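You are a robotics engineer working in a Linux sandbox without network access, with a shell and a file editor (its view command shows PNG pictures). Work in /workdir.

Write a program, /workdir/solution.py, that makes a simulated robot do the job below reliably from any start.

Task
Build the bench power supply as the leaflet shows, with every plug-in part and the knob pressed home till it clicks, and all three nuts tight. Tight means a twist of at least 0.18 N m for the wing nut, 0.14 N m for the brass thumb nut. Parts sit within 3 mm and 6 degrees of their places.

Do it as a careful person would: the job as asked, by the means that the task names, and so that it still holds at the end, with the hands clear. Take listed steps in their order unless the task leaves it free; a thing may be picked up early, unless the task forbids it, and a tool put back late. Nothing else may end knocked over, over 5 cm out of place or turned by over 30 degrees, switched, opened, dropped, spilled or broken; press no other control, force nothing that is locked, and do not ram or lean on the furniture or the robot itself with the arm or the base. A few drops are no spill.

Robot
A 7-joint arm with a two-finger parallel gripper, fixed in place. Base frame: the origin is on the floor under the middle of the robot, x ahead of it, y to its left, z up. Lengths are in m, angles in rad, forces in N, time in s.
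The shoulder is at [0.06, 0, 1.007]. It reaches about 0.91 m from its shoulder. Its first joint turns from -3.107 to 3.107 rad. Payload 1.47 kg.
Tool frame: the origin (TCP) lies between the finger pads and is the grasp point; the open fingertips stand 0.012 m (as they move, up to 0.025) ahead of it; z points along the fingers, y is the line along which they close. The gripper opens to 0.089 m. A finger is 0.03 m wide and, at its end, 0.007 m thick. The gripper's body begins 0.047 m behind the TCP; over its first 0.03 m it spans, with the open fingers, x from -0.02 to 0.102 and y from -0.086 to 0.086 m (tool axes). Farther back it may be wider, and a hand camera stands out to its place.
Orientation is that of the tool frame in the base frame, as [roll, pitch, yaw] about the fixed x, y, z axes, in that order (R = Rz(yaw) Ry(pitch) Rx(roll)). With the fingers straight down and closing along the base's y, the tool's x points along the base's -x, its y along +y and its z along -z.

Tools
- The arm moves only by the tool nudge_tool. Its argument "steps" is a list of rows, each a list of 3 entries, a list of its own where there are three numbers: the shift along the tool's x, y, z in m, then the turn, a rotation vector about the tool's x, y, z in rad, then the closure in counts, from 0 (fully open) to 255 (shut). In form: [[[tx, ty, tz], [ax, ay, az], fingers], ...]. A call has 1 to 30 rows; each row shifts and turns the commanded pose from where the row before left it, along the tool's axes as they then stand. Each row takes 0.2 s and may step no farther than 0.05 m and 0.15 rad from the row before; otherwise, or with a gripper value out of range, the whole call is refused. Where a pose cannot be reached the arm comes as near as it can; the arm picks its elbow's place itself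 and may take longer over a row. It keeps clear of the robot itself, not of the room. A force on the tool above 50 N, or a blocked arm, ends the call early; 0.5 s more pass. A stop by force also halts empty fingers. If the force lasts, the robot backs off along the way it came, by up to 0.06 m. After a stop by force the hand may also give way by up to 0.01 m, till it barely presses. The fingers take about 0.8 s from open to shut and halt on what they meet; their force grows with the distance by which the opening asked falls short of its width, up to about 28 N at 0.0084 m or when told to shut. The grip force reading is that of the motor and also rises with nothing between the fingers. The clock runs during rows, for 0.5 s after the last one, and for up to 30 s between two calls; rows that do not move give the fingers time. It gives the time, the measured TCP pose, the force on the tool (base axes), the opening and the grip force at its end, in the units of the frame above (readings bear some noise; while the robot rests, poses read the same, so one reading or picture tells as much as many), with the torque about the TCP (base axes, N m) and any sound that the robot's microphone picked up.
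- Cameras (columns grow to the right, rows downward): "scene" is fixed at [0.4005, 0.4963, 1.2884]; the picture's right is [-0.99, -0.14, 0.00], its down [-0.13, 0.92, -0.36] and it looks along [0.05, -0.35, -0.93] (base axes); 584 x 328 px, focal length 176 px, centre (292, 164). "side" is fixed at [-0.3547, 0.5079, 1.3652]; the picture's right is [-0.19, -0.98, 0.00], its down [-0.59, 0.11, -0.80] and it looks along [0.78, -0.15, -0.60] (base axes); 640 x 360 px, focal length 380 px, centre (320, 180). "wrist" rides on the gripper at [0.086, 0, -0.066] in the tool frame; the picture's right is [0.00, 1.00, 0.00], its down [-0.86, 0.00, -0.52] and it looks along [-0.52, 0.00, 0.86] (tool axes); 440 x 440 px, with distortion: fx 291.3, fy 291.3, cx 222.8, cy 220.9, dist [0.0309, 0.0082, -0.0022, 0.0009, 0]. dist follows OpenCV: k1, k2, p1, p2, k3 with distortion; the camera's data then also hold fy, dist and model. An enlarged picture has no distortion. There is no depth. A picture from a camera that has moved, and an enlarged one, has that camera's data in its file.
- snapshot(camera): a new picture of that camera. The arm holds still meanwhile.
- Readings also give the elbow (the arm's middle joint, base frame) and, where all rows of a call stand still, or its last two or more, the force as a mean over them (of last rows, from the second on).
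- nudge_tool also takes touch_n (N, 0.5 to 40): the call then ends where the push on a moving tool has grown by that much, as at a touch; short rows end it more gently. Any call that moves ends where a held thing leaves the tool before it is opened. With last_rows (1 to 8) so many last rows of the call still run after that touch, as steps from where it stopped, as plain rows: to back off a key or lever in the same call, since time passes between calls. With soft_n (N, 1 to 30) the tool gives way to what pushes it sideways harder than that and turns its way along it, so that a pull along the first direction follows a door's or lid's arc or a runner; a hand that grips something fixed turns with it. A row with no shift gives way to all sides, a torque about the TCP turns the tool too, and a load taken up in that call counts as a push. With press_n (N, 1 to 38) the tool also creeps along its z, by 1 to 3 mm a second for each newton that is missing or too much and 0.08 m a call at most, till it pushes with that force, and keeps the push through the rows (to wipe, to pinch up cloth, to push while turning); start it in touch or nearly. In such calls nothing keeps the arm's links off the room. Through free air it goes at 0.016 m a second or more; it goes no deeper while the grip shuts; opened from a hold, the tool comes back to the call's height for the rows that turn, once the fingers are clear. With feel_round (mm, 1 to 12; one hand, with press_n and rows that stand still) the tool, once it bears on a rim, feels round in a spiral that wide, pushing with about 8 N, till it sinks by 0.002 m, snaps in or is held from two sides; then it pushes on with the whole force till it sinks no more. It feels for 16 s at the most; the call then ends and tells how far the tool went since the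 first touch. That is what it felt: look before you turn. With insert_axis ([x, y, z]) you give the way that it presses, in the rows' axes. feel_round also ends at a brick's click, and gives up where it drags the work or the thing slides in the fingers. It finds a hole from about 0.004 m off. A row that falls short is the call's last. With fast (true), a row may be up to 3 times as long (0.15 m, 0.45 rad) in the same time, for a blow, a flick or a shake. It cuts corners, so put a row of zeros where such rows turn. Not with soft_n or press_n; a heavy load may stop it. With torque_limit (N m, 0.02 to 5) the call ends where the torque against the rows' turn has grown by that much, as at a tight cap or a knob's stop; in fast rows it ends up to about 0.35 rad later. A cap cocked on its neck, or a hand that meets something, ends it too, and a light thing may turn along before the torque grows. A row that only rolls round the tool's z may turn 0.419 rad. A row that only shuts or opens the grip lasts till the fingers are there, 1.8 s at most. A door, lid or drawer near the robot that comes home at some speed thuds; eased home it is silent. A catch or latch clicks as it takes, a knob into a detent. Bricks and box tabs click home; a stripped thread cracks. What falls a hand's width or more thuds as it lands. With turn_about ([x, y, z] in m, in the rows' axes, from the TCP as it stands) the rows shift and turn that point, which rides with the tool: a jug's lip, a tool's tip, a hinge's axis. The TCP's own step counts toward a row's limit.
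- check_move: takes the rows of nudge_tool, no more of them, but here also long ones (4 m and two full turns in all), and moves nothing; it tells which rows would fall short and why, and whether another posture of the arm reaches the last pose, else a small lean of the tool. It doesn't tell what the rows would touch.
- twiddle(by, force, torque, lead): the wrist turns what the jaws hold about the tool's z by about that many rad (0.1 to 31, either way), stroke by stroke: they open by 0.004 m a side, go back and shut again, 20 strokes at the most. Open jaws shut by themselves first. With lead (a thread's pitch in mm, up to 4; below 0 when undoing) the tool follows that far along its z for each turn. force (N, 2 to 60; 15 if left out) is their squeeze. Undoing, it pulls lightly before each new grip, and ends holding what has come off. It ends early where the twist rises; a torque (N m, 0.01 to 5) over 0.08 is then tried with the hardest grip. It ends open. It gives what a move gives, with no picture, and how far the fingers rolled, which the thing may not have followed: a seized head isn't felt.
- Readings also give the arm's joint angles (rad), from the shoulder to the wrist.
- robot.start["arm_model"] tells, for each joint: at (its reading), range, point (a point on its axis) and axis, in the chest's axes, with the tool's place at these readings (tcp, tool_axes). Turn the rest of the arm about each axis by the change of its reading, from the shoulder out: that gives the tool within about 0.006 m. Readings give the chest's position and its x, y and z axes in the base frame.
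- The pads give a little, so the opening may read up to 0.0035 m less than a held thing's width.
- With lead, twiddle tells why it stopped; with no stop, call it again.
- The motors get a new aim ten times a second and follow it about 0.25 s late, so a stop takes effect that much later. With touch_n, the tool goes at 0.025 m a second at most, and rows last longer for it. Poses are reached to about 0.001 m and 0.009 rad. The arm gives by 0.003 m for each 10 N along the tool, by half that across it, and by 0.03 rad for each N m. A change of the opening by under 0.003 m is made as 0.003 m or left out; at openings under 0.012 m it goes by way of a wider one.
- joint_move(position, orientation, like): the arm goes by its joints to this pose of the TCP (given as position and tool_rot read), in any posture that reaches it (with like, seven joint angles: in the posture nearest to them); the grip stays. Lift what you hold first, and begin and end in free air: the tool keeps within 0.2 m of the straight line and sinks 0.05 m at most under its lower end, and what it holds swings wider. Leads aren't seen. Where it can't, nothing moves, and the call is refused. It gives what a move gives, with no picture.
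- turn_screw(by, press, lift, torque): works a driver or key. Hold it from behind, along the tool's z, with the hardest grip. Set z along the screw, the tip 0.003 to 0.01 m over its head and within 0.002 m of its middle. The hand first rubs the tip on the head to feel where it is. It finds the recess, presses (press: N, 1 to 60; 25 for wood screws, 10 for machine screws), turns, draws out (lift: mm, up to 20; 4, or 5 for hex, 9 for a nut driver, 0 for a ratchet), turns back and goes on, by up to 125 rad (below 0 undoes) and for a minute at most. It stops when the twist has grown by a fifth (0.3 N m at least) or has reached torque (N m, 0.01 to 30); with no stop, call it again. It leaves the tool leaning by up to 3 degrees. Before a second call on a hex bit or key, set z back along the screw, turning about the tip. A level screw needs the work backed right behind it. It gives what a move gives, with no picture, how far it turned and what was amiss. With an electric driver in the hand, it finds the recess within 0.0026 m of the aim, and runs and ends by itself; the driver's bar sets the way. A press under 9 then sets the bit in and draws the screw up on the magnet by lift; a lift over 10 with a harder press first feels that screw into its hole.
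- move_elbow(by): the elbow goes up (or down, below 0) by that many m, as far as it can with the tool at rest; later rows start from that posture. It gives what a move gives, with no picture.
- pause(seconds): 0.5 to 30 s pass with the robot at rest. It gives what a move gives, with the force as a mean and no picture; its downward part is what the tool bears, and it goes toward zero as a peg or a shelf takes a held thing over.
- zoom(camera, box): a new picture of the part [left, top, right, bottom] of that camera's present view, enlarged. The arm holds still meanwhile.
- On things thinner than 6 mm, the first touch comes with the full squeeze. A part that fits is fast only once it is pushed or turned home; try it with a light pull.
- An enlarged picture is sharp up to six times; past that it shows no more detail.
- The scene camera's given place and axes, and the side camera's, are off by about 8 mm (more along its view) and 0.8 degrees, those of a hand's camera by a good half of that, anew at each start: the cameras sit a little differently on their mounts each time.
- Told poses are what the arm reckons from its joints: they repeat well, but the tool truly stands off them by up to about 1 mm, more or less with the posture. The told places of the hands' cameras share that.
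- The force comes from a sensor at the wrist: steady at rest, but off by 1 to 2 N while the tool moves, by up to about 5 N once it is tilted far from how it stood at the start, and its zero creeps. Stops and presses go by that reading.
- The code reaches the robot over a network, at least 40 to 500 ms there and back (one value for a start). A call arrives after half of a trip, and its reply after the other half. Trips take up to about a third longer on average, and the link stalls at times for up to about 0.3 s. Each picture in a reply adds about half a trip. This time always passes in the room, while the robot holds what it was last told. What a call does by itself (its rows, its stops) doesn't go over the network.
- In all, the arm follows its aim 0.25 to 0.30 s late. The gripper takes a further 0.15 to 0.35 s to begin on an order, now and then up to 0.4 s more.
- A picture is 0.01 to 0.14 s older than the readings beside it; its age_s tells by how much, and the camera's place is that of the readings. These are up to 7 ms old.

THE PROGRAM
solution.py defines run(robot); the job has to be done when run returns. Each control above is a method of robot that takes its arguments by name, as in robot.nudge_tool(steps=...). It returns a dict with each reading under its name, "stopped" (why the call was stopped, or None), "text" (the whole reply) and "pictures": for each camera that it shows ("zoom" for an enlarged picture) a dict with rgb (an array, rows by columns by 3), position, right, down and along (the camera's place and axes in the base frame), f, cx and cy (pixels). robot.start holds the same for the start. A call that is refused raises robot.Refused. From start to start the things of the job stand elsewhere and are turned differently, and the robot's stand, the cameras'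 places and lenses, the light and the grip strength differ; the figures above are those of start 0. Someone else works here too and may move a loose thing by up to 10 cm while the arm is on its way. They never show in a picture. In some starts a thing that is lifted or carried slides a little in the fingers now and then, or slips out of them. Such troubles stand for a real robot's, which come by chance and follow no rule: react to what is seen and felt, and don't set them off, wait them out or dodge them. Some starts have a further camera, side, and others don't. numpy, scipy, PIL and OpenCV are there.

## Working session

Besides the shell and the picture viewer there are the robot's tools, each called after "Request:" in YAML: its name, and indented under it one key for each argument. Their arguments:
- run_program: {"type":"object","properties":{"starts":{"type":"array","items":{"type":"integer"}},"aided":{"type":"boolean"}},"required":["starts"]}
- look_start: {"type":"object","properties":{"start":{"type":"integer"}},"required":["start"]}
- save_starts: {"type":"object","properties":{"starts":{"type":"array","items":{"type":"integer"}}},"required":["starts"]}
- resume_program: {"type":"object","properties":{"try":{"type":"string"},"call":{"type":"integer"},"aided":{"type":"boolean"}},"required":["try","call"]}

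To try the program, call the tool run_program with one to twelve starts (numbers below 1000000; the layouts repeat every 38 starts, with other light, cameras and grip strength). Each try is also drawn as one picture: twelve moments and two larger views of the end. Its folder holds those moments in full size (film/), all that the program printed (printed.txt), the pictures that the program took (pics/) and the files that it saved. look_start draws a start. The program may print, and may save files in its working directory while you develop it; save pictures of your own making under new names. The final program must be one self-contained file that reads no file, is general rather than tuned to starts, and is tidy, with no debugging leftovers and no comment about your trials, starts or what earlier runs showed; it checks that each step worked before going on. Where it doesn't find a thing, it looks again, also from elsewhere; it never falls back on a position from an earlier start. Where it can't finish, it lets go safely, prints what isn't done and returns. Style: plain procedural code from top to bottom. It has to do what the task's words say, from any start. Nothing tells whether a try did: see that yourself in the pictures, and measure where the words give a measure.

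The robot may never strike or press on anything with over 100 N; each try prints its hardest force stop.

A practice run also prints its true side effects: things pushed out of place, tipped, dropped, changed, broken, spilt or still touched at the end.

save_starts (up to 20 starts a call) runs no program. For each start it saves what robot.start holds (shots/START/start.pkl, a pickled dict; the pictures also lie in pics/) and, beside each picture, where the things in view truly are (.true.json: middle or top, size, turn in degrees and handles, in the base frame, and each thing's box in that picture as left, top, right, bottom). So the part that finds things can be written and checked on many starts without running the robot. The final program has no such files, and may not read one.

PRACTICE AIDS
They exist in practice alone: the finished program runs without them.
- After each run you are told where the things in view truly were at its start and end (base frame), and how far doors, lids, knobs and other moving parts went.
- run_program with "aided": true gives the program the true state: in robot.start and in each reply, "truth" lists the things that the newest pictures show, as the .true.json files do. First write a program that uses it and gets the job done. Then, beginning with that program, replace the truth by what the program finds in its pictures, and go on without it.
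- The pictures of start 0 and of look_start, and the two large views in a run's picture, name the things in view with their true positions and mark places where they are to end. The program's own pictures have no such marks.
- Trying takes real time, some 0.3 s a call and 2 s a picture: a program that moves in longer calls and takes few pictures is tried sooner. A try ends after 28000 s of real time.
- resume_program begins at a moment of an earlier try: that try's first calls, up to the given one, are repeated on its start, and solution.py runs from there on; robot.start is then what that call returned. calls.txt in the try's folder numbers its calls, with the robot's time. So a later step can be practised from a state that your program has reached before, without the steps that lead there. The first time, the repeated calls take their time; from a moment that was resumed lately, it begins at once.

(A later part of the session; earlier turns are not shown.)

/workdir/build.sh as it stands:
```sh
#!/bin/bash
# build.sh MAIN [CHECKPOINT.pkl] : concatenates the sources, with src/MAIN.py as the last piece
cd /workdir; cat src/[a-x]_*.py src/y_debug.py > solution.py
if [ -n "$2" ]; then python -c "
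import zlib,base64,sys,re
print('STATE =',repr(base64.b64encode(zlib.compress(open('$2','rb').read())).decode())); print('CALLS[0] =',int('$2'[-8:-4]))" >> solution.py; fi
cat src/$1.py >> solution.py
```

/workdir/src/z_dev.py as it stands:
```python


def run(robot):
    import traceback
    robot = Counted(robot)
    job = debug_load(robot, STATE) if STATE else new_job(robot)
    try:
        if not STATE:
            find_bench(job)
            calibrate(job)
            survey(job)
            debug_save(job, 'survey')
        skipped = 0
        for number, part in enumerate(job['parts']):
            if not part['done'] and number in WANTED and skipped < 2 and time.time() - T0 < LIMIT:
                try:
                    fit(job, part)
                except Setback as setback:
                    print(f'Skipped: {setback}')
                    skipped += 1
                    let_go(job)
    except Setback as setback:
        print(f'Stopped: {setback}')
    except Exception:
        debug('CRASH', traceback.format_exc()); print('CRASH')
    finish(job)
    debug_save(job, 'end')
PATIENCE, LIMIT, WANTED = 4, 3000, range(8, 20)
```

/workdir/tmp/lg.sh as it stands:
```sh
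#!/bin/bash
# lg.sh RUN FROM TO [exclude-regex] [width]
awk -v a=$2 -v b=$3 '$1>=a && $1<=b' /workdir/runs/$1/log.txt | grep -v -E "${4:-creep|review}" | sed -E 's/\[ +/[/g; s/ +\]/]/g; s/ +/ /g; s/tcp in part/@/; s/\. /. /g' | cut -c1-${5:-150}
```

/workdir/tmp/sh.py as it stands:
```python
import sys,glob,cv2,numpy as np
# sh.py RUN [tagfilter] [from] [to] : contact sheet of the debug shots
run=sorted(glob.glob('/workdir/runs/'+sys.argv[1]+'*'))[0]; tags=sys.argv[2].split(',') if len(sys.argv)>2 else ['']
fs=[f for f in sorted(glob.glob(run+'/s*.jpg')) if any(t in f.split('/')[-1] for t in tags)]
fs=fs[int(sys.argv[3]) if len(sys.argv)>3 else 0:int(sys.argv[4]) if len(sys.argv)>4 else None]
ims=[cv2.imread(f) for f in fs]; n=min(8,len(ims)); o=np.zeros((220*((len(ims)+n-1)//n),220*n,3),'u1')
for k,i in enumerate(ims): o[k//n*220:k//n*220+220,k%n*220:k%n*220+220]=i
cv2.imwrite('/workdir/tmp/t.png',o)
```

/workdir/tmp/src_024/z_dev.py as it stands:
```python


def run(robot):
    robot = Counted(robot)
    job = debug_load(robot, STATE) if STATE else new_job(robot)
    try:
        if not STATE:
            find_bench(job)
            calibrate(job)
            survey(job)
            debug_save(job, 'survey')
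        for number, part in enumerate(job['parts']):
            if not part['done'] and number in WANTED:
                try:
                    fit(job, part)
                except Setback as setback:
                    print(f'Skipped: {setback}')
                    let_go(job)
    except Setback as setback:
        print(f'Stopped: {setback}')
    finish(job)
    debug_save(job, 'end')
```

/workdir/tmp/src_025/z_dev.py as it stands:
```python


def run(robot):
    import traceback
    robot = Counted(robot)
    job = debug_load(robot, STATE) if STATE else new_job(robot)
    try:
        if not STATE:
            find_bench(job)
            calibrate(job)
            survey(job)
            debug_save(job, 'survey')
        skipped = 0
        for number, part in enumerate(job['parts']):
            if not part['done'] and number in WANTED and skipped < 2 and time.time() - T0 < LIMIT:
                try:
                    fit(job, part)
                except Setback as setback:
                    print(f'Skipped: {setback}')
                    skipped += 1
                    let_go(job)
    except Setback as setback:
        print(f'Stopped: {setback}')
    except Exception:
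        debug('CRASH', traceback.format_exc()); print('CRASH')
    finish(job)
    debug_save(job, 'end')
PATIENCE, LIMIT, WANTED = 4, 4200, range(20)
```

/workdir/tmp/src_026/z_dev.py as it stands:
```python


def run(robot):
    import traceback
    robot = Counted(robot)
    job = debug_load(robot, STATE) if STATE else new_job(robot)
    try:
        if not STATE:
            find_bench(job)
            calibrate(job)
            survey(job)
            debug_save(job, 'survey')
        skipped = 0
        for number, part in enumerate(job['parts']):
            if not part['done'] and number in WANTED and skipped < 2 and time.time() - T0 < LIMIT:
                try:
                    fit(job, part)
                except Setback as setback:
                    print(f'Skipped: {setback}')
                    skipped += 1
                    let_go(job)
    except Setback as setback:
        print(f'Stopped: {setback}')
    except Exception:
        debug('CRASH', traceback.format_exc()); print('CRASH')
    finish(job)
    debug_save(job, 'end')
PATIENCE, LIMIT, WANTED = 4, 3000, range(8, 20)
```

```bash
cd /workdir; sed -i 's/^PATIENCE, LIMIT, WANTED = .*/PATIENCE, LIMIT, WANTED = 5, 6000, range(20)/' src/z_dev.py; ./build.sh z_dev; python -c "import solution"
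du -sh runs; df -h /workdir | tail -1
```

```text
2.9G	runs
/dev/vda        252G  4.5G   77G   6% /
```

Request:
run_program:
  starts: [2,5,6,7,11,13,14,15,16,17,18,19]

```text
start 2: the program ran to its end; ended at 1714 s after 1143 calls; force stops 0; side effects: none; picture: runs/028_start2/film.png
truly, at the start (base frame, m): red rubber pad middle [0.197, 0.721, 0.762], turned -45.0 degrees; copper ring transformer middle [0.134, 0.657, 0.765], turned -45.0 degrees; steel clamp disc middle [0.07, 0.593, 0.764], turned -45.0 degrees; white spacer middle [0.472, 0.093, 0.768], turned 8.0 degrees; white spacer middle [0.622, 0.076, 0.757], turned -119.0 degrees; black meter panel middle [0.289, 0.332, 0.77], turned -45.0 degrees; wing nut middle [0.237, 0.563, 0.757], turned 141.0 degrees; orange plug-in relay middle [0.573, 0.148, 0.761], turned -138.0 degrees; white plug-in relay middle [0.632, 0.267, 0.761], turned 34.0 degrees; purple plug-in relay middle [0.609, 0.368, 0.761], turned 53.0 degrees; red blade fuse middle [0.283, 0.598, 0.756], turned -98.0 degrees; yellow blade fuse middle [0.199, 0.591, 0.756], turned -121.0 degrees; finned rectifier middle [0.301, 0.65, 0.765], turned 80.0 degrees; green regulator card middle [0.625, 0.18, 0.782], turned -45.0 degrees; green terminal block middle [0.663, 0.149, 0.757], turned -35.0 degrees; blue can capacitor middle [0.414, 0.161, 0.763], turned 21.0 degrees
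truly, at the end (base frame, m): red rubber pad middle [0.369, 0.548, 0.764], turned -41.0 degrees; copper ring transformer middle [0.369, 0.547, 0.78], turned -37.0 degrees; steel clamp disc middle [0.369, 0.548, 0.797], turned -39.0 degrees; white spacer middle [0.308, 0.455, 0.78], turned 9.0 degrees; white spacer middle [0.414, 0.349, 0.78], turned -132.0 degrees; black meter panel middle [0.361, 0.402, 0.807], turned -45.0 degrees; wing nut middle [0.369, 0.548, 0.808], turned 68.0 degrees; orange plug-in relay middle [0.393, 0.452, 0.786], turned -45.0 degrees; white plug-in relay middle [0.419, 0.425, 0.786], turned -45.0 degrees; purple plug-in relay middle [0.446, 0.398, 0.786], turned -45.0 degrees; red blade fuse middle [0.315, 0.51, 0.779], turned 135.0 degrees; yellow blade fuse middle [0.347, 0.478, 0.779], turned 135.0 degrees; finned rectifier middle [0.421, 0.506, 0.783], turned 135.0 degrees; green regulator card middle [0.516, 0.397, 0.795], turned -45.0 degrees; green terminal block middle [0.465, 0.343, 0.78], turned -45.0 degrees; blue can capacitor middle [0.487, 0.439, 0.784], turned -86.0 degrees
The power supply is built.

start 5: the program ran to its end; ended at 1818 s after 999 calls; force stops 0; side effects: none; picture: runs/028_start5/film.png
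truly, at the start (base frame, m): red rubber pad middle [0.233, 0.685, 0.762], turned -45.0 degrees; copper ring transformer middle [0.124, 0.669, 0.764], turned -87.0 degrees; steel clamp disc middle [0.105, 0.558, 0.764], turned -45.0 degrees; white spacer middle [0.428, 0.156, 0.768], turned 106.0 degrees; white spacer middle [0.614, 0.107, 0.768], turned 32.0 degrees; black meter panel middle [0.325, 0.296, 0.77], turned -45.0 degrees; wing nut middle [0.32, 0.567, 0.757], turned 82.0 degrees; orange plug-in relay middle [0.717, 0.102, 0.756], turned -36.0 degrees; white plug-in relay middle [0.56, 0.157, 0.761], turned 8.0 degrees; purple plug-in relay middle [0.498, 0.039, 0.757], turned -130.0 degrees; red blade fuse middle [0.283, 0.582, 0.756], turned 48.0 degrees; yellow blade fuse middle [0.192, 0.541, 0.756], turned 78.0 degrees; finned rectifier middle [0.333, 0.644, 0.765], turned 49.0 degrees; green regulator card middle [0.66, 0.144, 0.782], turned -45.0 degrees; green terminal block middle [0.494, 0.144, 0.757], turned 49.0 degrees; blue can capacitor middle [0.597, 0.244, 0.764], turned -116.0 degrees
truly, at the end (base frame, m): red rubber pad middle [0.403, 0.512, 0.764], turned -52.0 degrees; copper ring transformer middle [0.403, 0.512, 0.78], turned -82.0 degrees; steel clamp disc middle [0.402, 0.513, 0.797], turned -45.0 degrees; white spacer middle [0.447, 0.314, 0.78], turned 110.0 degrees; white spacer middle [0.341, 0.419, 0.78], turned 27.0 degrees; black meter panel middle [0.394, 0.367, 0.807], turned -45.0 degrees; wing nut middle [0.403, 0.512, 0.808], turned -24.0 degrees; orange plug-in relay middle [0.427, 0.416, 0.786], turned -45.0 degrees; white plug-in relay middle [0.454, 0.389, 0.786], turned -45.0 degrees; purple plug-in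 relay middle [0.481, 0.362, 0.786], turned -45.0 degrees; red blade fuse middle [0.349, 0.474, 0.779], turned -45.0 degrees; yellow blade fuse middle [0.381, 0.442, 0.779], turned 135.0 degrees; finned rectifier middle [0.455, 0.47, 0.783], turned 135.0 degrees; green regulator card middle [0.549, 0.36, 0.794], turned -45.0 degrees; green terminal block middle [0.499, 0.307, 0.78], turned -45.0 degrees; blue can capacitor middle [0.491, 0.434, 0.784], turned -28.0 degrees
wing nut: the fingers closed to 13 mm instead of 32 mm
capacitor: the fingers closed to 0 mm instead of 25 mm
The power supply is built.

start 6: the program ran to its end; ended at 3339 s after 1863 calls; force stops 0; side effects: none; picture: runs/028_start6/film.png
truly, at the start (base frame, m): red rubber pad middle [0.499, 0.32, 0.762], turned -90.0 degrees; copper ring transformer middle [0.411, 0.353, 0.765], turned 22.0 degrees; steel clamp disc middle [0.319, 0.32, 0.764], turned -90.0 degrees; white spacer middle [0.226, -0.38, 0.746], turned 89.0 degrees; white spacer middle [0.395, -0.252, 0.768], turned -78.0 degrees; black meter panel middle [0.289, -0.02, 0.77], turned -90.0 degrees; orange plug-in relay middle [0.281, -0.324, 0.761], turned 156.0 degrees; white plug-in relay middle [0.54, -0.254, 0.761], turned 163.0 degrees; purple plug-in relay middle [0.506, -0.207, 0.774], turned -107.0 degrees; red blade fuse middle [0.506, 0.277, 0.758], turned -170.0 degrees; yellow blade fuse middle [0.393, 0.224, 0.756], turned 123.0 degrees; finned rectifier middle [0.308, 0.135, 0.765], turned 14.0 degrees; green regulator card middle [0.419, -0.365, 0.782], turned -90.0 degrees; green terminal block middle [0.402, -0.288, 0.757], turned 19.0 degrees; blue can capacitor middle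 [0.442, -0.247, 0.764], turned -65.0 degrees; blue can capacitor middle [0.292, -0.411, 0.764], turned 107.0 degrees
truly, at the end (base frame, m): red rubber pad middle [0.497, 0.076, 0.764], turned -84.0 degrees; copper ring transformer middle [0.497, 0.076, 0.78], turned 23.0 degrees; steel clamp disc middle [0.497, 0.076, 0.797], turned -90.0 degrees; white spacer middle [0.388, 0.055, 0.78], turned -139.0 degrees; white spacer middle [0.386, -0.095, 0.78], turned -93.0 degrees; black meter panel middle [0.387, -0.021, 0.807], turned -90.0 degrees; orange plug-in relay middle [0.444, -0.008, 0.786], turned -90.0 degrees; white plug-in relay middle [0.444, -0.046, 0.786], turned -90.0 degrees; purple plug-in relay middle [0.444, -0.084, 0.786], turned -90.0 degrees; red blade fuse middle [0.432, 0.088, 0.779], turned -90.0 degrees; yellow blade fuse middle [0.431, 0.042, 0.779], turned 90.0 degrees; finned rectifier middle [0.503, 0.009, 0.783], turned -90.0 degrees; green regulator card middle [0.492, -0.135, 0.795], turned -90.0 degrees; green terminal block middle [0.418, -0.136, 0.78], turned -90.0 degrees; blue can capacitor middle [0.503, -0.041, 0.784], turned 28.0 degrees; blue can capacitor middle [0.502, -0.085, 0.784], turned -101.0 degrees
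wing nut: there is no room to take hold of it
wing nut: there is no room to take hold of it
wing nut: there is no room to take hold of it
wing nut: there is no room to take hold of it
wing nut: there is no room to take hold of it
Skipped: the wing nut could not be fitted
purple relay: the purple relay does not come away
purple relay: the purple relay does not come away
purple relay: the purple relay does not come away
thumb nut: the thumb nut has slid too far in the fingers
thumb nut: the thumb nut took a twist of only 0.02 N m
thumb nut: the thumb nut took a twist of only 0.00 N m
thumb nut: the thumb nut has slid too far in the fingers
thumb nut: the thumb nut took a twist of only 0.00 N m
Skipped: the thumb nut could not be fitted
Not done: wing nut, thumb nut, knob

start 7: the program ran to its end; ended at 2054 s after 1186 calls; force stops 0; side effects: none; picture: runs/028_start7/film.png
truly, at the start (base frame, m): red rubber pad middle [0.549, 0.27, 0.762], turned -90.0 degrees; copper ring transformer middle [0.454, 0.31, 0.765], turned -131.0 degrees; steel clamp disc middle [0.369, 0.27, 0.764], turned -90.0 degrees; white spacer middle [0.514, -0.26, 0.768], turned 46.0 degrees; white spacer middle [0.406, -0.479, 0.757], turned -177.0 degrees; black meter panel middle [0.339, -0.07, 0.77], turned -90.0 degrees; wing nut middle [0.369, 0.219, 0.757], turned 36.0 degrees; orange plug-in relay middle [0.488, -0.504, 0.75], turned -79.0 degrees; white plug-in relay middle [0.358, -0.385, 0.761], turned -176.0 degrees; purple plug-in relay middle [0.315, -0.278, 0.761], turned -54.0 degrees; red blade fuse middle [0.43, 0.178, 0.756], turned -111.0 degrees; yellow blade fuse middle [0.353, 0.125, 0.756], turned 121.0 degrees; finned rectifier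 middle [0.545, 0.156, 0.765], turned -18.0 degrees; green regulator card middle [0.469, -0.415, 0.782], turned -90.0 degrees; green terminal block middle [0.576, -0.482, 0.752], turned -90.0 degrees; blue can capacitor middle [0.37, -0.276, 0.764], turned 154.0 degrees
truly, at the end (base frame, m): red rubber pad middle [0.548, 0.028, 0.764], turned -98.0 degrees; copper ring transformer middle [0.549, 0.028, 0.78], turned -110.0 degrees; steel clamp disc middle [0.548, 0.028, 0.797], turned -97.0 degrees; white spacer middle [0.44, -0.144, 0.78], turned 33.0 degrees; white spacer middle [0.44, 0.006, 0.78], turned 171.0 degrees; black meter panel middle [0.44, -0.07, 0.807], turned -90.0 degrees; orange plug-in relay middle [0.497, -0.057, 0.786], turned -90.0 degrees; white plug-in relay middle [0.497, -0.095, 0.786], turned -90.0 degrees; purple plug-in relay middle [0.497, -0.133, 0.786], turned -90.0 degrees; red blade fuse middle [0.484, 0.039, 0.779], turned -90.0 degrees; yellow blade fuse middle [0.444, 0.251, 0.756], turned 19.0 degrees; finned rectifier middle [0.556, -0.039, 0.783], turned -90.0 degrees; green regulator card middle [0.546, -0.183, 0.795], turned -90.0 degrees; green terminal block middle [0.471, -0.185, 0.78], turned -90.0 degrees; blue can capacitor middle [0.555, -0.133, 0.784], turned -146.0 degrees; blue can capacitor middle [0.555, -0.089, 0.784], turned 95.0 degrees
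capacitor: the capacitor is not where it was seen
terminal block: there is no room to take hold of it
terminal block: the terminal block slipped out of the fingers
yellow fuse: the pose is out of reach
yellow fuse: the pose is out of reach
yellow fuse: the pose is out of reach
yellow fuse: the pose is out of reach
yellow fuse: the pose is out of reach
Skipped: the yellow fuse could not be fitted
Not done: yellow fuse

start 11: the program ran to its end; ended at 1824 s after 980 calls; force stops 0; side effects: none; picture: runs/028_start11/film.png
truly, at the start (base frame, m): red rubber pad middle [0.162, 0.685, 0.762], turned -45.0 degrees; copper ring transformer middle [0.08, 0.661, 0.765], turned -129.0 degrees; steel clamp disc middle [0.035, 0.558, 0.764], turned -45.0 degrees; white spacer middle [0.442, 0.175, 0.768], turned -118.0 degrees; white spacer middle [0.472, 0.058, 0.768], turned -118.0 degrees; black meter panel middle [0.254, 0.296, 0.77], turned -45.0 degrees; wing nut middle [0.113, 0.513, 0.757], turned -132.0 degrees; orange plug-in relay middle [0.508, 0.193, 0.761], turned 111.0 degrees; white plug-in relay middle [0.662, 0.158, 0.761], turned -32.0 degrees; purple plug-in relay middle [0.48, -0.018, 0.755], turned -128.0 degrees; red blade fuse middle [0.089, 0.458, 0.756], turned 49.0 degrees; yellow blade fuse middle [0.163, 0.486, 0.758], turned -46.0 degrees; finned rectifier middle [0.262, 0.604, 0.765], turned 66.0 degrees; green regulator card middle [0.59, 0.144, 0.782], turned -45.0 degrees; green terminal block middle [0.527, 0.114, 0.757], turned 28.0 degrees; blue can capacitor middle [0.402, 0.213, 0.764], turned 156.0 degrees
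truly, at the end (base frame, m): red rubber pad middle [0.334, 0.512, 0.764], turned -39.0 degrees; copper ring transformer middle [0.334, 0.512, 0.78], turned -120.0 degrees; steel clamp disc middle [0.334, 0.512, 0.797], turned -41.0 degrees; white spacer middle [0.378, 0.313, 0.78], turned -116.0 degrees; white spacer middle [0.272, 0.419, 0.78], turned -122.0 degrees; black meter panel middle [0.326, 0.366, 0.807], turned -45.0 degrees; orange plug-in relay middle [0.357, 0.416, 0.786], turned -45.0 degrees; white plug-in relay middle [0.384, 0.389, 0.786], turned -45.0 degrees; purple plug-in relay middle [0.411, 0.362, 0.786], turned -45.0 degrees; red blade fuse middle [0.28, 0.474, 0.779], turned 135.0 degrees; yellow blade fuse middle [0.312, 0.441, 0.779], turned -45.0 degrees; finned rectifier middle [0.386, 0.47, 0.783], turned 135.0 degrees; green regulator card middle [0.481, 0.361, 0.794], turned -45.0 degrees; green terminal block middle [0.429, 0.307, 0.78], turned -45.0 degrees; blue can capacitor middle [0.421, 0.434, 0.784], turned 172.0 degrees; blue can capacitor middle [0.452, 0.403, 0.784], turned -101.0 degrees
The power supply is built.

start 13: the program ran to its end; ended at 1747 s after 1043 calls; force stops 0; side effects: none; picture: runs/028_start13/film.png
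truly, at the start (base frame, m): red rubber pad middle [0.549, 0.42, 0.762], turned -90.0 degrees; copper ring transformer middle [0.453, 0.487, 0.764], turned 78.0 degrees; steel clamp disc middle [0.369, 0.42, 0.764], turned -90.0 degrees; white spacer middle [0.296, -0.127, 0.768], turned -92.0 degrees; white spacer middle [0.371, -0.157, 0.768], turned -29.0 degrees; black meter panel middle [0.339, 0.08, 0.77], turned -90.0 degrees; wing nut middle [0.37, 0.197, 0.757], turned 11.0 degrees; orange plug-in relay middle [0.525, -0.334, 0.757], turned -90.0 degrees; white plug-in relay middle [0.439, -0.2, 0.761], turned -68.0 degrees; purple plug-in relay middle [0.315, -0.24, 0.761], turned -44.0 degrees; red blade fuse middle [0.425, 0.322, 0.756], turned 31.0 degrees; yellow blade fuse middle [0.563, 0.289, 0.756], turned -62.0 degrees; finned rectifier middle [0.473, 0.287, 0.773], turned 55.0 degrees; green regulator card middle [0.469, -0.265, 0.782], turned -90.0 degrees; green terminal block middle [0.351, -0.331, 0.75], turned -94.0 degrees; blue can capacitor middle [0.32, -0.289, 0.764], turned 27.0 degrees
truly, at the end (base frame, m): red rubber pad middle [0.549, 0.177, 0.764], turned -91.0 degrees; copper ring transformer middle [0.548, 0.177, 0.78], turned 74.0 degrees; steel clamp disc middle [0.548, 0.177, 0.797], turned -94.0 degrees; white spacer middle [0.44, 0.155, 0.78], turned -47.0 degrees; white spacer middle [0.439, 0.005, 0.78], turned -55.0 degrees; black meter panel middle [0.44, 0.08, 0.807], turned -90.0 degrees; wing nut middle [0.548, 0.177, 0.808], turned -70.0 degrees; orange plug-in relay middle [0.497, 0.092, 0.786], turned -90.0 degrees; white plug-in relay middle [0.497, 0.054, 0.786], turned -90.0 degrees; purple plug-in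 relay middle [0.497, 0.016, 0.786], turned -90.0 degrees; red blade fuse middle [0.483, 0.188, 0.779], turned 90.0 degrees; yellow blade fuse middle [0.483, 0.142, 0.779], turned -90.0 degrees; finned rectifier middle [0.555, 0.11, 0.783], turned 90.0 degrees; green regulator card middle [0.546, -0.034, 0.794], turned -90.0 degrees; green terminal block middle [0.471, -0.036, 0.78], turned -90.0 degrees; blue can capacitor middle [0.555, 0.06, 0.784], turned 77.0 degrees
rectifier: the rectifier is not where it was seen
orange relay: the fingers closed to 0 mm instead of 28 mm
The power supply is built.

start 14: the program ran to its end; ended at 1662 s after 1133 calls; force stops 0; side effects: none; picture: runs/028_start14/film.png
truly, at the start (base frame, m): red rubber pad middle [0.162, 0.685, 0.762], turned -45.0 degrees; copper ring transformer middle [0.044, 0.661, 0.764], turned 82.0 degrees; steel clamp disc middle [0.035, 0.558, 0.764], turned -45.0 degrees; white spacer middle [0.598, 0.292, 0.768], turned -32.0 degrees; white spacer middle [0.585, 0.013, 0.757], turned 1.0 degrees; black meter panel middle [0.254, 0.296, 0.77], turned -45.0 degrees; wing nut middle [0.3, 0.603, 0.757], turned 37.0 degrees; orange plug-in relay middle [0.596, 0.086, 0.761], turned -53.0 degrees; white plug-in relay middle [0.451, 0.156, 0.761], turned 2.0 degrees; purple plug-in relay middle [0.428, 0.047, 0.759], turned -135.0 degrees; red blade fuse middle [0.274, 0.631, 0.756], turned 175.0 degrees; yellow blade fuse middle [0.166, 0.577, 0.756], turned -96.0 degrees; finned rectifier middle [0.136, 0.484, 0.765], turned 86.0 degrees; green regulator card middle [0.59, 0.144, 0.782], turned -45.0 degrees; green terminal block middle [0.519, 0.155, 0.757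], turned 22.0 degrees; blue can capacitor middle [0.492, 0.022, 0.764], turned 32.0 degrees
truly, at the end (base frame, m): red rubber pad middle [0.333, 0.512, 0.764], turned -38.0 degrees; copper ring transformer middle [0.332, 0.512, 0.78], turned 88.0 degrees; steel clamp disc middle [0.332, 0.513, 0.797], turned -44.0 degrees; white spacer middle [0.271, 0.42, 0.78], turned 33.0 degrees; white spacer middle [0.377, 0.314, 0.78], turned 0.0 degrees; black meter panel middle [0.325, 0.367, 0.807], turned -45.0 degrees; wing nut middle [0.332, 0.513, 0.808], turned -22.0 degrees; orange plug-in relay middle [0.356, 0.417, 0.786], turned -45.0 degrees; white plug-in relay middle [0.383, 0.39, 0.786], turned -45.0 degrees; purple plug-in relay middle [0.41, 0.363, 0.786], turned -45.0 degrees; red blade fuse middle [0.279, 0.475, 0.779], turned 135.0 degrees; yellow blade fuse middle [0.311, 0.442, 0.779], turned -45.0 degrees; finned rectifier middle [0.385, 0.47, 0.783], turned 135.0 degrees; green regulator card middle [0.48, 0.362, 0.794], turned -45.0 degrees; green terminal block middle [0.429, 0.308, 0.78], turned -45.0 degrees; blue can capacitor middle [0.42, 0.435, 0.784], turned 158.0 degrees
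capacitor: the capacitor is not where it was seen
capacitor: the capacitor slipped out of the fingers
capacitor: the arm fell short of its aim
The power supply is built.

start 15: the program ran to its end; ended at 2662 s after 1610 calls; force stops 0; side effects: none; picture: runs/028_start15/film.png
truly, at the start (base frame, m): red rubber pad middle [0.303, 0.685, 0.762], turned -45.0 degrees; copper ring transformer middle [0.217, 0.651, 0.765], turned -155.0 degrees; steel clamp disc middle [0.176, 0.558, 0.764], turned -45.0 degrees; white spacer middle [0.617, 0.216, 0.768], turned 160.0 degrees; white spacer middle [0.74, 0.059, 0.757], turned 59.0 degrees; black meter panel middle [0.395, 0.296, 0.77], turned -45.0 degrees; wing nut middle [0.19, 0.48, 0.757], turned 21.0 degrees; orange plug-in relay middle [0.608, 0.101, 0.761], turned -83.0 degrees; white plug-in relay middle [0.776, 0.135, 0.761], turned -56.0 degrees; purple plug-in relay middle [0.668, 0.335, 0.761], turned 34.0 degrees; red blade fuse middle [0.288, 0.535, 0.756], turned -148.0 degrees; yellow blade fuse middle [0.381, 0.672, 0.756], turned 12.0 degrees; finned rectifier middle [0.37, 0.591, 0.765], turned 61.0 degrees; green regulator card middle [0.731, 0.144, 0.782], turned -45.0 degrees; green terminal block middle [0.645, 0.142, 0.757], turned 53.0 degrees; blue can capacitor middle [0.64, 0.003, 0.763], turned 146.0 degrees
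truly, at the end (base frame, m): red rubber pad middle [0.474, 0.513, 0.764], turned -50.0 degrees; copper ring transformer middle [0.474, 0.513, 0.78], turned -155.0 degrees; steel clamp disc middle [0.474, 0.513, 0.797], turned -45.0 degrees; white spacer middle [0.519, 0.313, 0.78], turned 169.0 degrees; white spacer middle [0.413, 0.419, 0.78], turned 54.0 degrees; black meter panel middle [0.466, 0.367, 0.807], turned -45.0 degrees; wing nut middle [0.474, 0.512, 0.808], turned -25.0 degrees; orange plug-in relay middle [0.498, 0.416, 0.786], turned -45.0 degrees; white plug-in relay middle [0.525, 0.389, 0.786], turned -45.0 degrees; purple plug-in relay middle [0.552, 0.363, 0.786], turned -45.0 degrees; red blade fuse middle [0.42, 0.474, 0.779], turned 135.0 degrees; yellow blade fuse middle [0.453, 0.442, 0.779], turned 135.0 degrees; finned rectifier middle [0.527, 0.47, 0.783], turned 135.0 degrees; green regulator card middle [0.688, 0.207, 0.757], turned 139.0 degrees; green terminal block middle [0.57, 0.307, 0.78], turned -45.0 degrees; blue can capacitor middle [0.593, 0.404, 0.784], turned -114.0 degrees
regulator card: the regulator card slipped out of the fingers
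Skipped: the regulator card could not be fitted
Not done: regulator card

start 16: the program ran to its end; ended at 1717 s after 1045 calls; force stops 0; side effects: none; picture: runs/028_start16/film.png
truly, at the start (base frame, m): red rubber pad middle [0.549, 0.37, 0.762], turned -90.0 degrees; copper ring transformer middle [0.452, 0.407, 0.765], turned -73.0 degrees; steel clamp disc middle [0.369, 0.37, 0.764], turned -90.0 degrees; white spacer middle [0.267, -0.368, 0.746], turned 112.0 degrees; white spacer middle [0.392, -0.268, 0.768], turned -5.0 degrees; black meter panel middle [0.339, 0.03, 0.77], turned -90.0 degrees; wing nut middle [0.522, 0.236, 0.757], turned -154.0 degrees; orange plug-in relay middle [0.466, -0.202, 0.761], turned -47.0 degrees; white plug-in relay middle [0.527, -0.383, 0.756], turned -90.0 degrees; purple plug-in relay middle [0.59, -0.154, 0.761], turned 97.0 degrees; red blade fuse middle [0.383, 0.038, 0.756], turned 78.0 degrees; yellow blade fuse middle [0.429, 0.311, 0.756], turned 64.0 degrees; finned rectifier middle [0.549, 0.295, 0.771], turned -90.0 degrees; green regulator card middle [0.469, -0.315, 0.782], turned -90.0 degrees; green terminal block middle [0.332, -0.327, 0.757], turned 29.0 degrees; blue can capacitor middle [0.315, -0.207, 0.764], turned 9.0 degrees
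truly, at the end (base frame, m): red rubber pad middle [0.548, 0.126, 0.764], turned -91.0 degrees; copper ring transformer middle [0.548, 0.127, 0.78], turned -85.0 degrees; steel clamp disc middle [0.548, 0.126, 0.797], turned -88.0 degrees; white spacer middle [0.439, 0.104, 0.78], turned -15.0 degrees; white spacer middle [0.439, -0.046, 0.78], turned -6.0 degrees; black meter panel middle [0.439, 0.03, 0.807], turned -90.0 degrees; wing nut middle [0.547, 0.127, 0.808], turned -148.0 degrees; orange plug-in relay middle [0.496, 0.042, 0.786], turned -90.0 degrees; white plug-in relay middle [0.496, 0.004, 0.786], turned -90.0 degrees; purple plug-in relay middle [0.496, -0.034, 0.786], turned -90.0 degrees; red blade fuse middle [0.482, 0.138, 0.779], turned 90.0 degrees; yellow blade fuse middle [0.482, 0.092, 0.779], turned 90.0 degrees; finned rectifier middle [0.554, 0.06, 0.783], turned -90.0 degrees; green regulator card middle [0.545, -0.084, 0.795], turned -90.0 degrees; green terminal block middle [0.47, -0.086, 0.78], turned -90.0 degrees; blue can capacitor middle [0.554, 0.01, 0.784], turned -103.0 degrees
capacitor: the capacitor is not where it was seen
The power supply is built.

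start 17: the program ran to its end; ended at 1639 s after 1031 calls; force stops 0; side effects: none; picture: runs/028_start17/film.png
truly, at the start (base frame, m): red rubber pad middle [0.197, 0.721, 0.762], turned -45.0 degrees; copper ring transformer middle [0.134, 0.657, 0.765], turned -45.0 degrees; steel clamp disc middle [0.07, 0.593, 0.764], turned -45.0 degrees; white spacer middle [0.422, 0.144, 0.768], turned -139.0 degrees; white spacer middle [0.535, 0.163, 0.768], turned -42.0 degrees; black meter panel middle [0.289, 0.332, 0.77], turned -45.0 degrees; wing nut middle [0.289, 0.621, 0.757], turned -61.0 degrees; orange plug-in relay middle [0.477, 0.148, 0.761], turned -73.0 degrees; white plug-in relay middle [0.684, 0.215, 0.761], turned 161.0 degrees; purple plug-in relay middle [0.617, 0.334, 0.761], turned -144.0 degrees; red blade fuse middle [0.174, 0.565, 0.756], turned -103.0 degrees; yellow blade fuse middle [0.229, 0.443, 0.756], turned 164.0 degrees; finned rectifier middle [0.337, 0.634, 0.765], turned 27.0 degrees; green regulator card middle [0.625, 0.18, 0.782], turned -45.0 degrees; green terminal block middle [0.576, 0.215, 0.757], turned 78.0 degrees; blue can capacitor middle [0.513, 0.298, 0.764], turned -42.0 degrees
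truly, at the end (base frame, m): red rubber pad middle [0.369, 0.548, 0.764], turned -51.0 degrees; copper ring transformer middle [0.369, 0.549, 0.78], turned -50.0 degrees; steel clamp disc middle [0.37, 0.548, 0.797], turned -38.0 degrees; white spacer middle [0.308, 0.455, 0.78], turned -147.0 degrees; white spacer middle [0.413, 0.349, 0.78], turned -58.0 degrees; black meter panel middle [0.36, 0.403, 0.807], turned -45.0 degrees; orange plug-in relay middle [0.393, 0.452, 0.786], turned -45.0 degrees; white plug-in relay middle [0.42, 0.425, 0.786], turned -45.0 degrees; purple plug-in relay middle [0.446, 0.398, 0.786], turned -45.0 degrees; red blade fuse middle [0.315, 0.51, 0.779], turned 135.0 degrees; yellow blade fuse middle [0.347, 0.478, 0.779], turned 135.0 degrees; finned rectifier middle [0.421, 0.506, 0.783], turned -45.0 degrees; green regulator card middle [0.515, 0.396, 0.794], turned -45.0 degrees; green terminal block middle [0.465, 0.343, 0.78], turned -45.0 degrees; blue can capacitor middle [0.456, 0.47, 0.784], turned -139.0 degrees; blue can capacitor middle [0.487, 0.439, 0.784], turned 158.0 degrees
capacitor: the capacitor is not where it was seen
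The power supply is built.

start 18: the program ran to its end; ended at 1565 s after 1006 calls; force stops 0; side effects: none; picture: runs/028_start18/film.png
truly, at the start (base frame, m): red rubber pad middle [0.549, 0.42, 0.762], turned -90.0 degrees; copper ring transformer middle [0.459, 0.42, 0.765], turned -90.0 degrees; steel clamp disc middle [0.369, 0.42, 0.764], turned -90.0 degrees; white spacer middle [0.447, -0.077, 0.768], turned -60.0 degrees; white spacer middle [0.522, -0.166, 0.768], turned -93.0 degrees; black meter panel middle [0.339, 0.08, 0.77], turned -90.0 degrees; wing nut middle [0.553, 0.277, 0.757], turned 165.0 degrees; orange plug-in relay middle [0.463, -0.183, 0.761], turned -86.0 degrees; white plug-in relay middle [0.439, -0.222, 0.761], turned 99.0 degrees; purple plug-in relay middle [0.482, -0.138, 0.761], turned 133.0 degrees; red blade fuse middle [0.496, 0.352, 0.756], turned 17.0 degrees; yellow blade fuse middle [0.385, 0.174, 0.756], turned -62.0 degrees; finned rectifier middle [0.44, 0.341, 0.765], turned -10.0 degrees; green regulator card middle [0.469, -0.265, 0.782], turned -90.0 degrees; green terminal block middle [0.336, -0.245, 0.757], turned 42.0 degrees; blue can capacitor middle [0.28, -0.239, 0.759], turned 155.0 degrees
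truly, at the end (base frame, m): red rubber pad middle [0.549, 0.176, 0.764], turned -90.0 degrees; copper ring transformer middle [0.548, 0.176, 0.78], turned -94.0 degrees; steel clamp disc middle [0.548, 0.176, 0.797], turned -88.0 degrees; white spacer middle [0.439, 0.004, 0.78], turned -49.0 degrees; white spacer middle [0.439, 0.154, 0.78], turned -100.0 degrees; black meter panel middle [0.439, 0.08, 0.807], turned -90.0 degrees; wing nut middle [0.548, 0.177, 0.808], turned 177.0 degrees; orange plug-in relay middle [0.497, 0.092, 0.786], turned -90.0 degrees; white plug-in relay middle [0.496, 0.054, 0.786], turned -90.0 degrees; purple plug-in relay middle [0.497, 0.016, 0.786], turned -90.0 degrees; red blade fuse middle [0.483, 0.188, 0.779], turned 90.0 degrees; yellow blade fuse middle [0.483, 0.142, 0.779], turned -90.0 degrees; finned rectifier middle [0.555, 0.109, 0.783], turned -90.0 degrees; green regulator card middle [0.545, -0.034, 0.795], turned -90.0 degrees; green terminal block middle [0.471, -0.036, 0.78], turned 90.0 degrees; blue can capacitor middle [0.555, 0.015, 0.784], turned 116.0 degrees
wing nut: the fingers closed to 13 mm instead of 32 mm
The power supply is built.

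start 19: the program ran to its end; ended at 2008 s after 1424 calls; force stops 0; side effects: none; picture: runs/028_start19/film.png
truly, at the start (base frame, m): red rubber pad middle [0.268, 0.65, 0.762], turned -45.0 degrees; copper ring transformer middle [0.044, 0.535, 0.761], turned 26.0 degrees; steel clamp disc middle [0.141, 0.523, 0.764], turned -45.0 degrees; white spacer middle [0.572, 0.012, 0.768], turned -55.0 degrees; white spacer middle [0.699, 0.054, 0.768], turned 179.0 degrees; black meter panel middle [0.36, 0.261, 0.77], turned -45.0 degrees; wing nut middle [0.231, 0.438, 0.758], turned -59.0 degrees; orange plug-in relay middle [0.62, 0.127, 0.761], turned -62.0 degrees; white plug-in relay middle [0.638, 0.187, 0.761], turned -3.0 degrees; purple plug-in relay middle [0.532, 0.043, 0.761], turned -75.0 degrees; red blade fuse middle [0.253, 0.535, 0.756], turned 84.0 degrees; yellow blade fuse middle [0.309, 0.625, 0.758], turned -146.0 degrees; finned rectifier middle [0.378, 0.592, 0.765], turned 83.0 degrees; green regulator card middle [0.696, 0.109, 0.782], turned -45.0 degrees; green terminal block middle [0.759, 0.152, 0.757], turned 46.0 degrees; blue can capacitor middle [0.602, -0.061, 0.759], turned -136.0 degrees
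truly, at the end (base frame, m): red rubber pad middle [0.441, 0.477, 0.764], turned -50.0 degrees; copper ring transformer middle [0.44, 0.477, 0.78], turned 27.0 degrees; steel clamp disc middle [0.441, 0.478, 0.797], turned -44.0 degrees; white spacer middle [0.378, 0.385, 0.78], turned -93.0 degrees; white spacer middle [0.484, 0.279, 0.78], turned -180.0 degrees; black meter panel middle [0.431, 0.331, 0.807], turned -45.0 degrees; wing nut middle [0.44, 0.477, 0.808], turned -39.0 degrees; orange plug-in relay middle [0.464, 0.381, 0.786], turned -45.0 degrees; white plug-in relay middle [0.49, 0.354, 0.786], turned -45.0 degrees; purple plug-in relay middle [0.517, 0.327, 0.786], turned -45.0 degrees; red blade fuse middle [0.386, 0.439, 0.779], turned 135.0 degrees; yellow blade fuse middle [0.419, 0.407, 0.779], turned 135.0 degrees; finned rectifier middle [0.492, 0.435, 0.783], turned 135.0 degrees; green regulator card middle [0.587, 0.325, 0.795], turned -45.0 degrees; green terminal block middle [0.536, 0.272, 0.78], turned 135.0 degrees; blue can capacitor middle [0.698, -0.161, 0.753], turned 133.0 degrees
transformer: the arm fell short of its aim
capacitor: the capacitor is not where it was seen
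capacitor: the capacitor is not where it was seen
capacitor: the capacitor is nowhere to be seen
capacitor: the capacitor is nowhere to be seen
capacitor: the capacitor is nowhere to be seen
capacitor: the capacitor is nowhere to be seen
Skipped: the capacitor could not be fitted
Not done: capacitor
```

View /workdir/runs/028_start17/film.png

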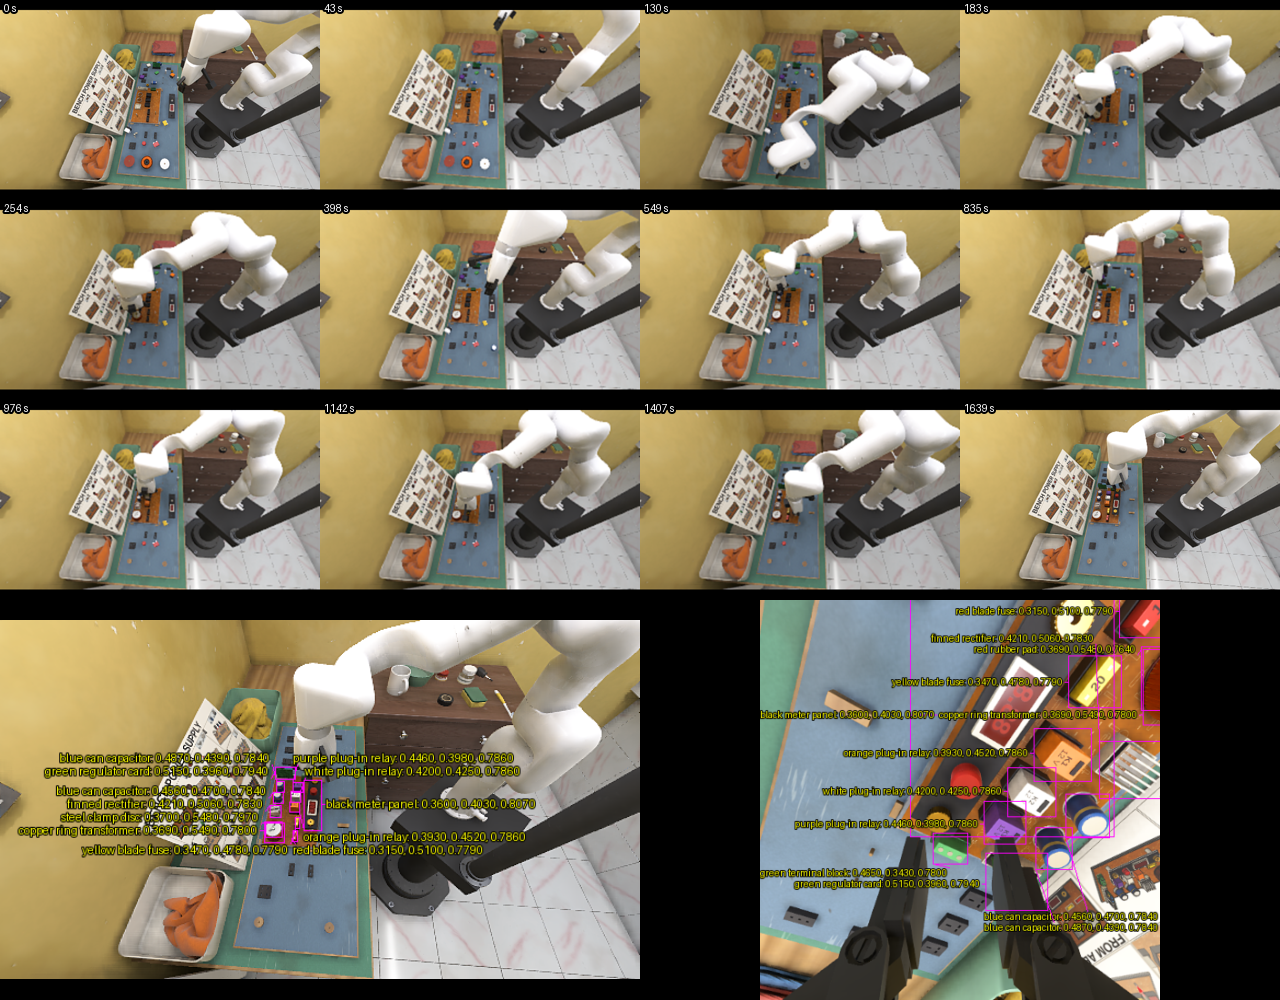

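```bash
cd /workdir/tmp; cp -r ../src src_028
for s in 2 5 6 7 11 13 14 15 16 17 18 19; do echo "$s $(tail -1 ../runs/028_start$s/log.txt)"; done; grep -n -E "SETBACK|CHECKPOINT" ../runs/028_start6/log.txt | grep -v "CHECKPOINT setback" | cut -c1-110
```

```text
2 1143 CHECKPOINT end clock 1714 cpu 186 real 2686 mem 292
5  999 CHECKPOINT end clock 1818 cpu 135 real 2795 mem 291
6 1863 CHECKPOINT end clock 3338 cpu 465 real 5758 mem 346
7 1186 CHECKPOINT end clock 2054 cpu 177 real 3071 mem 362
11  980 CHECKPOINT end clock 1824 cpu 110 real 2820 mem 333
13 1043 CHECKPOINT end clock 1747 cpu 140 real 2710 mem 289
14 1133 CHECKPOINT end clock 1662 cpu 156 real 2703 mem 326
15 1610 CHECKPOINT end clock 2662 cpu 688 real 3813 mem 358
16 1045 CHECKPOINT end clock 1717 cpu 129 real 2708 mem 288
17 1031 CHECKPOINT end clock 1639 cpu 134 real 2651 mem 342
18 1006 CHECKPOINT end clock 1565 cpu 128 real 2587 mem 302
19 1424 CHECKPOINT end clock 2008 cpu 174 real 3119 mem 342
25:  46 CHECKPOINT survey clock 53 cpu 43 real 246 mem 211
46:  80 CHECKPOINT rubber pad clock 131 cpu 50 real 345 mem 241
64: 106 CHECKPOINT transformer clock 172 cpu 52 real 403 mem 268
82: 132 CHECKPOINT clamp disc clock 210 cpu 54 real 465 mem 268
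91: 149 SETBACK wing nut there is no room to take hold of it
95: 161 SETBACK wing nut there is no room to take hold of it
99: 171 SETBACK wing nut there is no room to take hold of it
106: 211 SETBACK wing nut there is no room to take hold of it
110: 221 SETBACK wing nut there is no room to take hold of it
146: 284 CHECKPOINT capacitor clock 476 cpu 144 real 888 mem 273
177: 333 CHECKPOINT capacitor clock 556 cpu 147 real 1017 mem 273
221: 403 CHECKPOINT rectifier clock 673 cpu 159 real 1185 mem 346
270: 480 CHECKPOINT terminal block clock 798 cpu 168 real 1355 mem 346
289: 508 CHECKPOINT regulator card clock 846 cpu 171 real 1450 mem 346
321: 557 CHECKPOINT orange relay clock 925 cpu 175 real 1572 mem 346
366: 630 CHECKPOINT white relay clock 1047 cpu 183 real 1741 mem 346
376: 644 SETBACK purple relay the purple relay does not come away
391: 669 SETBACK purple relay the purple relay does not come away
405: 693 SETBACK purple relay the purple relay does not come away
430: 735 CHECKPOINT purple relay clock 1229 cpu 217 real 2066 mem 346
477: 808 CHECKPOINT yellow fuse clock 1342 cpu 222 real 2239 mem 346
513: 862 CHECKPOINT red fuse clock 1441 cpu 225 real 2428 mem 346
544: 910 CHECKPOINT spacer clock 1518 cpu 228 real 2529 mem 346
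562: 936 CHECKPOINT spacer clock 1558 cpu 231 real 2581 mem 346
580: 962 CHECKPOINT meter panel clock 1594 cpu 233 real 2627 mem 346
624:1034 CHECKPOINT thumb nut clock 1738 cpu 235 real 2940 mem 346
782:1360 SETBACK thumb nut the thumb nut has slid too far in the fingers
848:1475 SETBACK thumb nut the thumb nut took a twist of only 0.02 N m
893:1583 SETBACK thumb nut the thumb nut took a twist of only 0.00 N m
993:1761 SETBACK thumb nut the thumb nut has slid too far in the fingers
1052:1862 SETBACK thumb nut the thumb nut took a twist of only 0.00 N m
1054:1863 CHECKPOINT end clock 3338 cpu 465 real 5758 mem 346
```

```bash
cd /workdir/tmp; ./lg.sh 028_start6 133 222 "creep|review|CHECK" 150; grep "survey wing" ../runs/028_start6/log.txt; python sh.py 028_start6 search,close 3 11; cp t.png t2.png; ./lg.sh 028_start6 631 735 "review|CHECK|search|close" 140 | grep -E "creep 0 |SETB|move|grip" | head -24
```

```text
 138 close wing nut c0.65 e0.86 LEAN [-274.28 258.49 6.79] up [-0.34 0.94 0.] [1.23 0.3 0.11] [1.7 0.71 1.47]
 138 move wing nut drag 0.60 0 0 w 0.0 drop 0.0 (0.0, 0.0) @ [-13.6 27.56 6.97] to [-262.15 237.94 6.79]
 142 dragged 1.0052286257811005 True
 143 move wing nut shift 0.36 14l 14l w 31.6 drop 3.0 [38.6 38.6] @ [-7.33 20.27 13.93] to [-318.53 134.84 6.76]
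 149 close wing nut c0.58 e0.81 LEAN [-269.9 267.43 3.24] up [-0.41 -0.01 -0.91] [-10.93 21.8 -3.58] [-80.51 23.47 -27.95]
 149 SETBACK wing nut there is no room to take hold of it
 161 search wing nut c0.67 e0.75 LEAN [-270.79 267.4 2.89] up [-0.38 -0.04 -0.92]
 161 search wing nut c0.65 e0.75 LEAN [-270.79 267.4 2.88] up [0.38 0.04 -0.92]
 161 SETBACK wing nut there is no room to take hold of it
 171 search wing nut c0.68 e0.51 LEAN [-269.03 264.98 6.51] up [0.74 0.01 -0.67]
 171 search wing nut c0.60 e0.62 LEAN [-271.17 266.44 2.32] up [-0.33 -0.17 -0.93]
 171 SETBACK wing nut there is no room to take hold of it
 181 search wing nut c0.66 e0.55 LEAN [-268.19 265.24 6.58] up [0.75 0.08 -0.66]
 181 search wing nut c0.62 e0.52 LEAN [-268.31 264.08 5.92] up [0.66 0.09 -0.75]
 211 search wing nut c0.62 e0.62 LEAN [-270.97 267.34 2.39] up [-0.34 -0.1 -0.94]
 211 search wing nut c0.62 e0.61 LEAN [-270.99 267.3 2.39] up [-0.34 -0.11 -0.94]
 211 SETBACK wing nut there is no room to take hold of it
 221 search wing nut c0.61 e0.51 LEAN [-269.56 265.49 6.38] up [0.72 -0.11 -0.69]
 221 search wing nut c0.63 e0.69 LEAN [-271.58 267.19 2.87] up [-0.38 -0.01 -0.92]
 221 SETBACK wing nut there is no room to take hold of it
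  46   survey wing nut c0.75 e0.72 LEAN [-275.52  258.19    6.54] up [-0.36  0.93 -0.02]
 636 move purple relay mount 0.01 0 0 w 28 drop 0.0 [35. 35.] @ [-0. 0. 38.46] to [63.58 158.39 19.98]
 640 creep 0 [0.48 -0.15 -0.2] [-0.04 0.02 -0.11] [0.6, 1.2, -1.8] None
 641 grip 28 27.900000000000002 28.0 [0.0, 0.7, -1.6] short -0.2 False
 643 creep 0 [0.29 -2.45 -12.8] [-0.31 0.1 -0.28] [-2.0, 0.5, -0.9] stopped in row 5: the for
 644 SETBACK purple relay the purple relay does not come away
 645 creep 0 [0. 0. -0.07] [0. 0. 0.] [0.6, 1.0, -2.1] None
 657 move purple relay mount 0.02 0 0 w 28 drop 0.0 [35. 35.] @ [-0. 0. 38.46] to [63.58 158.39 19.98]
 661 move purple relay mount 0.01 1 0 w 28 drop 0.0 [35. 35.] @ [0. 0. 38.46] to [63.58 158.39 19.98]
 665 creep 0 [0.39 0.49 0.03] [0.03 0.27 -0.24] [0.4, 0.9, -2.6] None
 666 grip 28 27.900000000000002 28.0 [0.2, 1.4, -2.5] short 0.03 False
 668 creep 0 [0.26 -1.54 -11.07] [-0.3 0.37 -0.31] [-4.6, 1.9, 1.0] stopped in row 5: the for
 669 SETBACK purple relay the purple relay does not come away
 681 move purple relay mount 0.07 2 0 w 21 drop 2.0 [28. 28.] @ [0. 0. 51.59] to [63.58 158.39 19.98]
 685 move purple relay mount 0.07 2 0 w 21 drop 2.0 [28. 28.] @ [0. 0. 51.59] to [63.58 158.39 19.98]
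 689 creep 0 [-0.28 -0.18 -0.24] [0.03 -0.11 -0.26] [0.2, 1.6, -1.9] None
 690 grip 21 21.2 27.6 [0.1, 1.6, -1.9] short -0.23 False
 692 creep 0 [0.46 -2.12 -12.23] [-0.28 -0.14 -0.26] [-2.2, 1.9, -0.5] stopped in row 5: the for
 693 SETBACK purple relay the purple relay does not come away
 707 move purple relay mount 0.11 3h 0 w 28 drop 0.0 [35. 35.] @ [0. 0. 38.46] to [63.58 158.39 19.98]
 711 move purple relay mount 0.11 3h 0 w 28 drop 0.0 [35. 35.] @ [0. 0. 38.46] to [63.58 158.39 19.98]
 715 creep 0 [-0.68 -0.32 -0.07] [-0.05 -0.04 0.17] [0.7, 1.5, -1.9] None
 716 grip 28 27.900000000000002 28.0 [0.4, 1.4, -1.6] short -0.11 False
 718 creep 0 [0.07 0.2 0.26] [0.06 -0.07 0.16] [0.0, 1.3, -2.6] None
 735 move yellow fuse shift 0.26 0 0 w 29 drop 0.0 [36. 36.] @ [0. 21.91 11.] to [-336.4 98.29 5.1]
```

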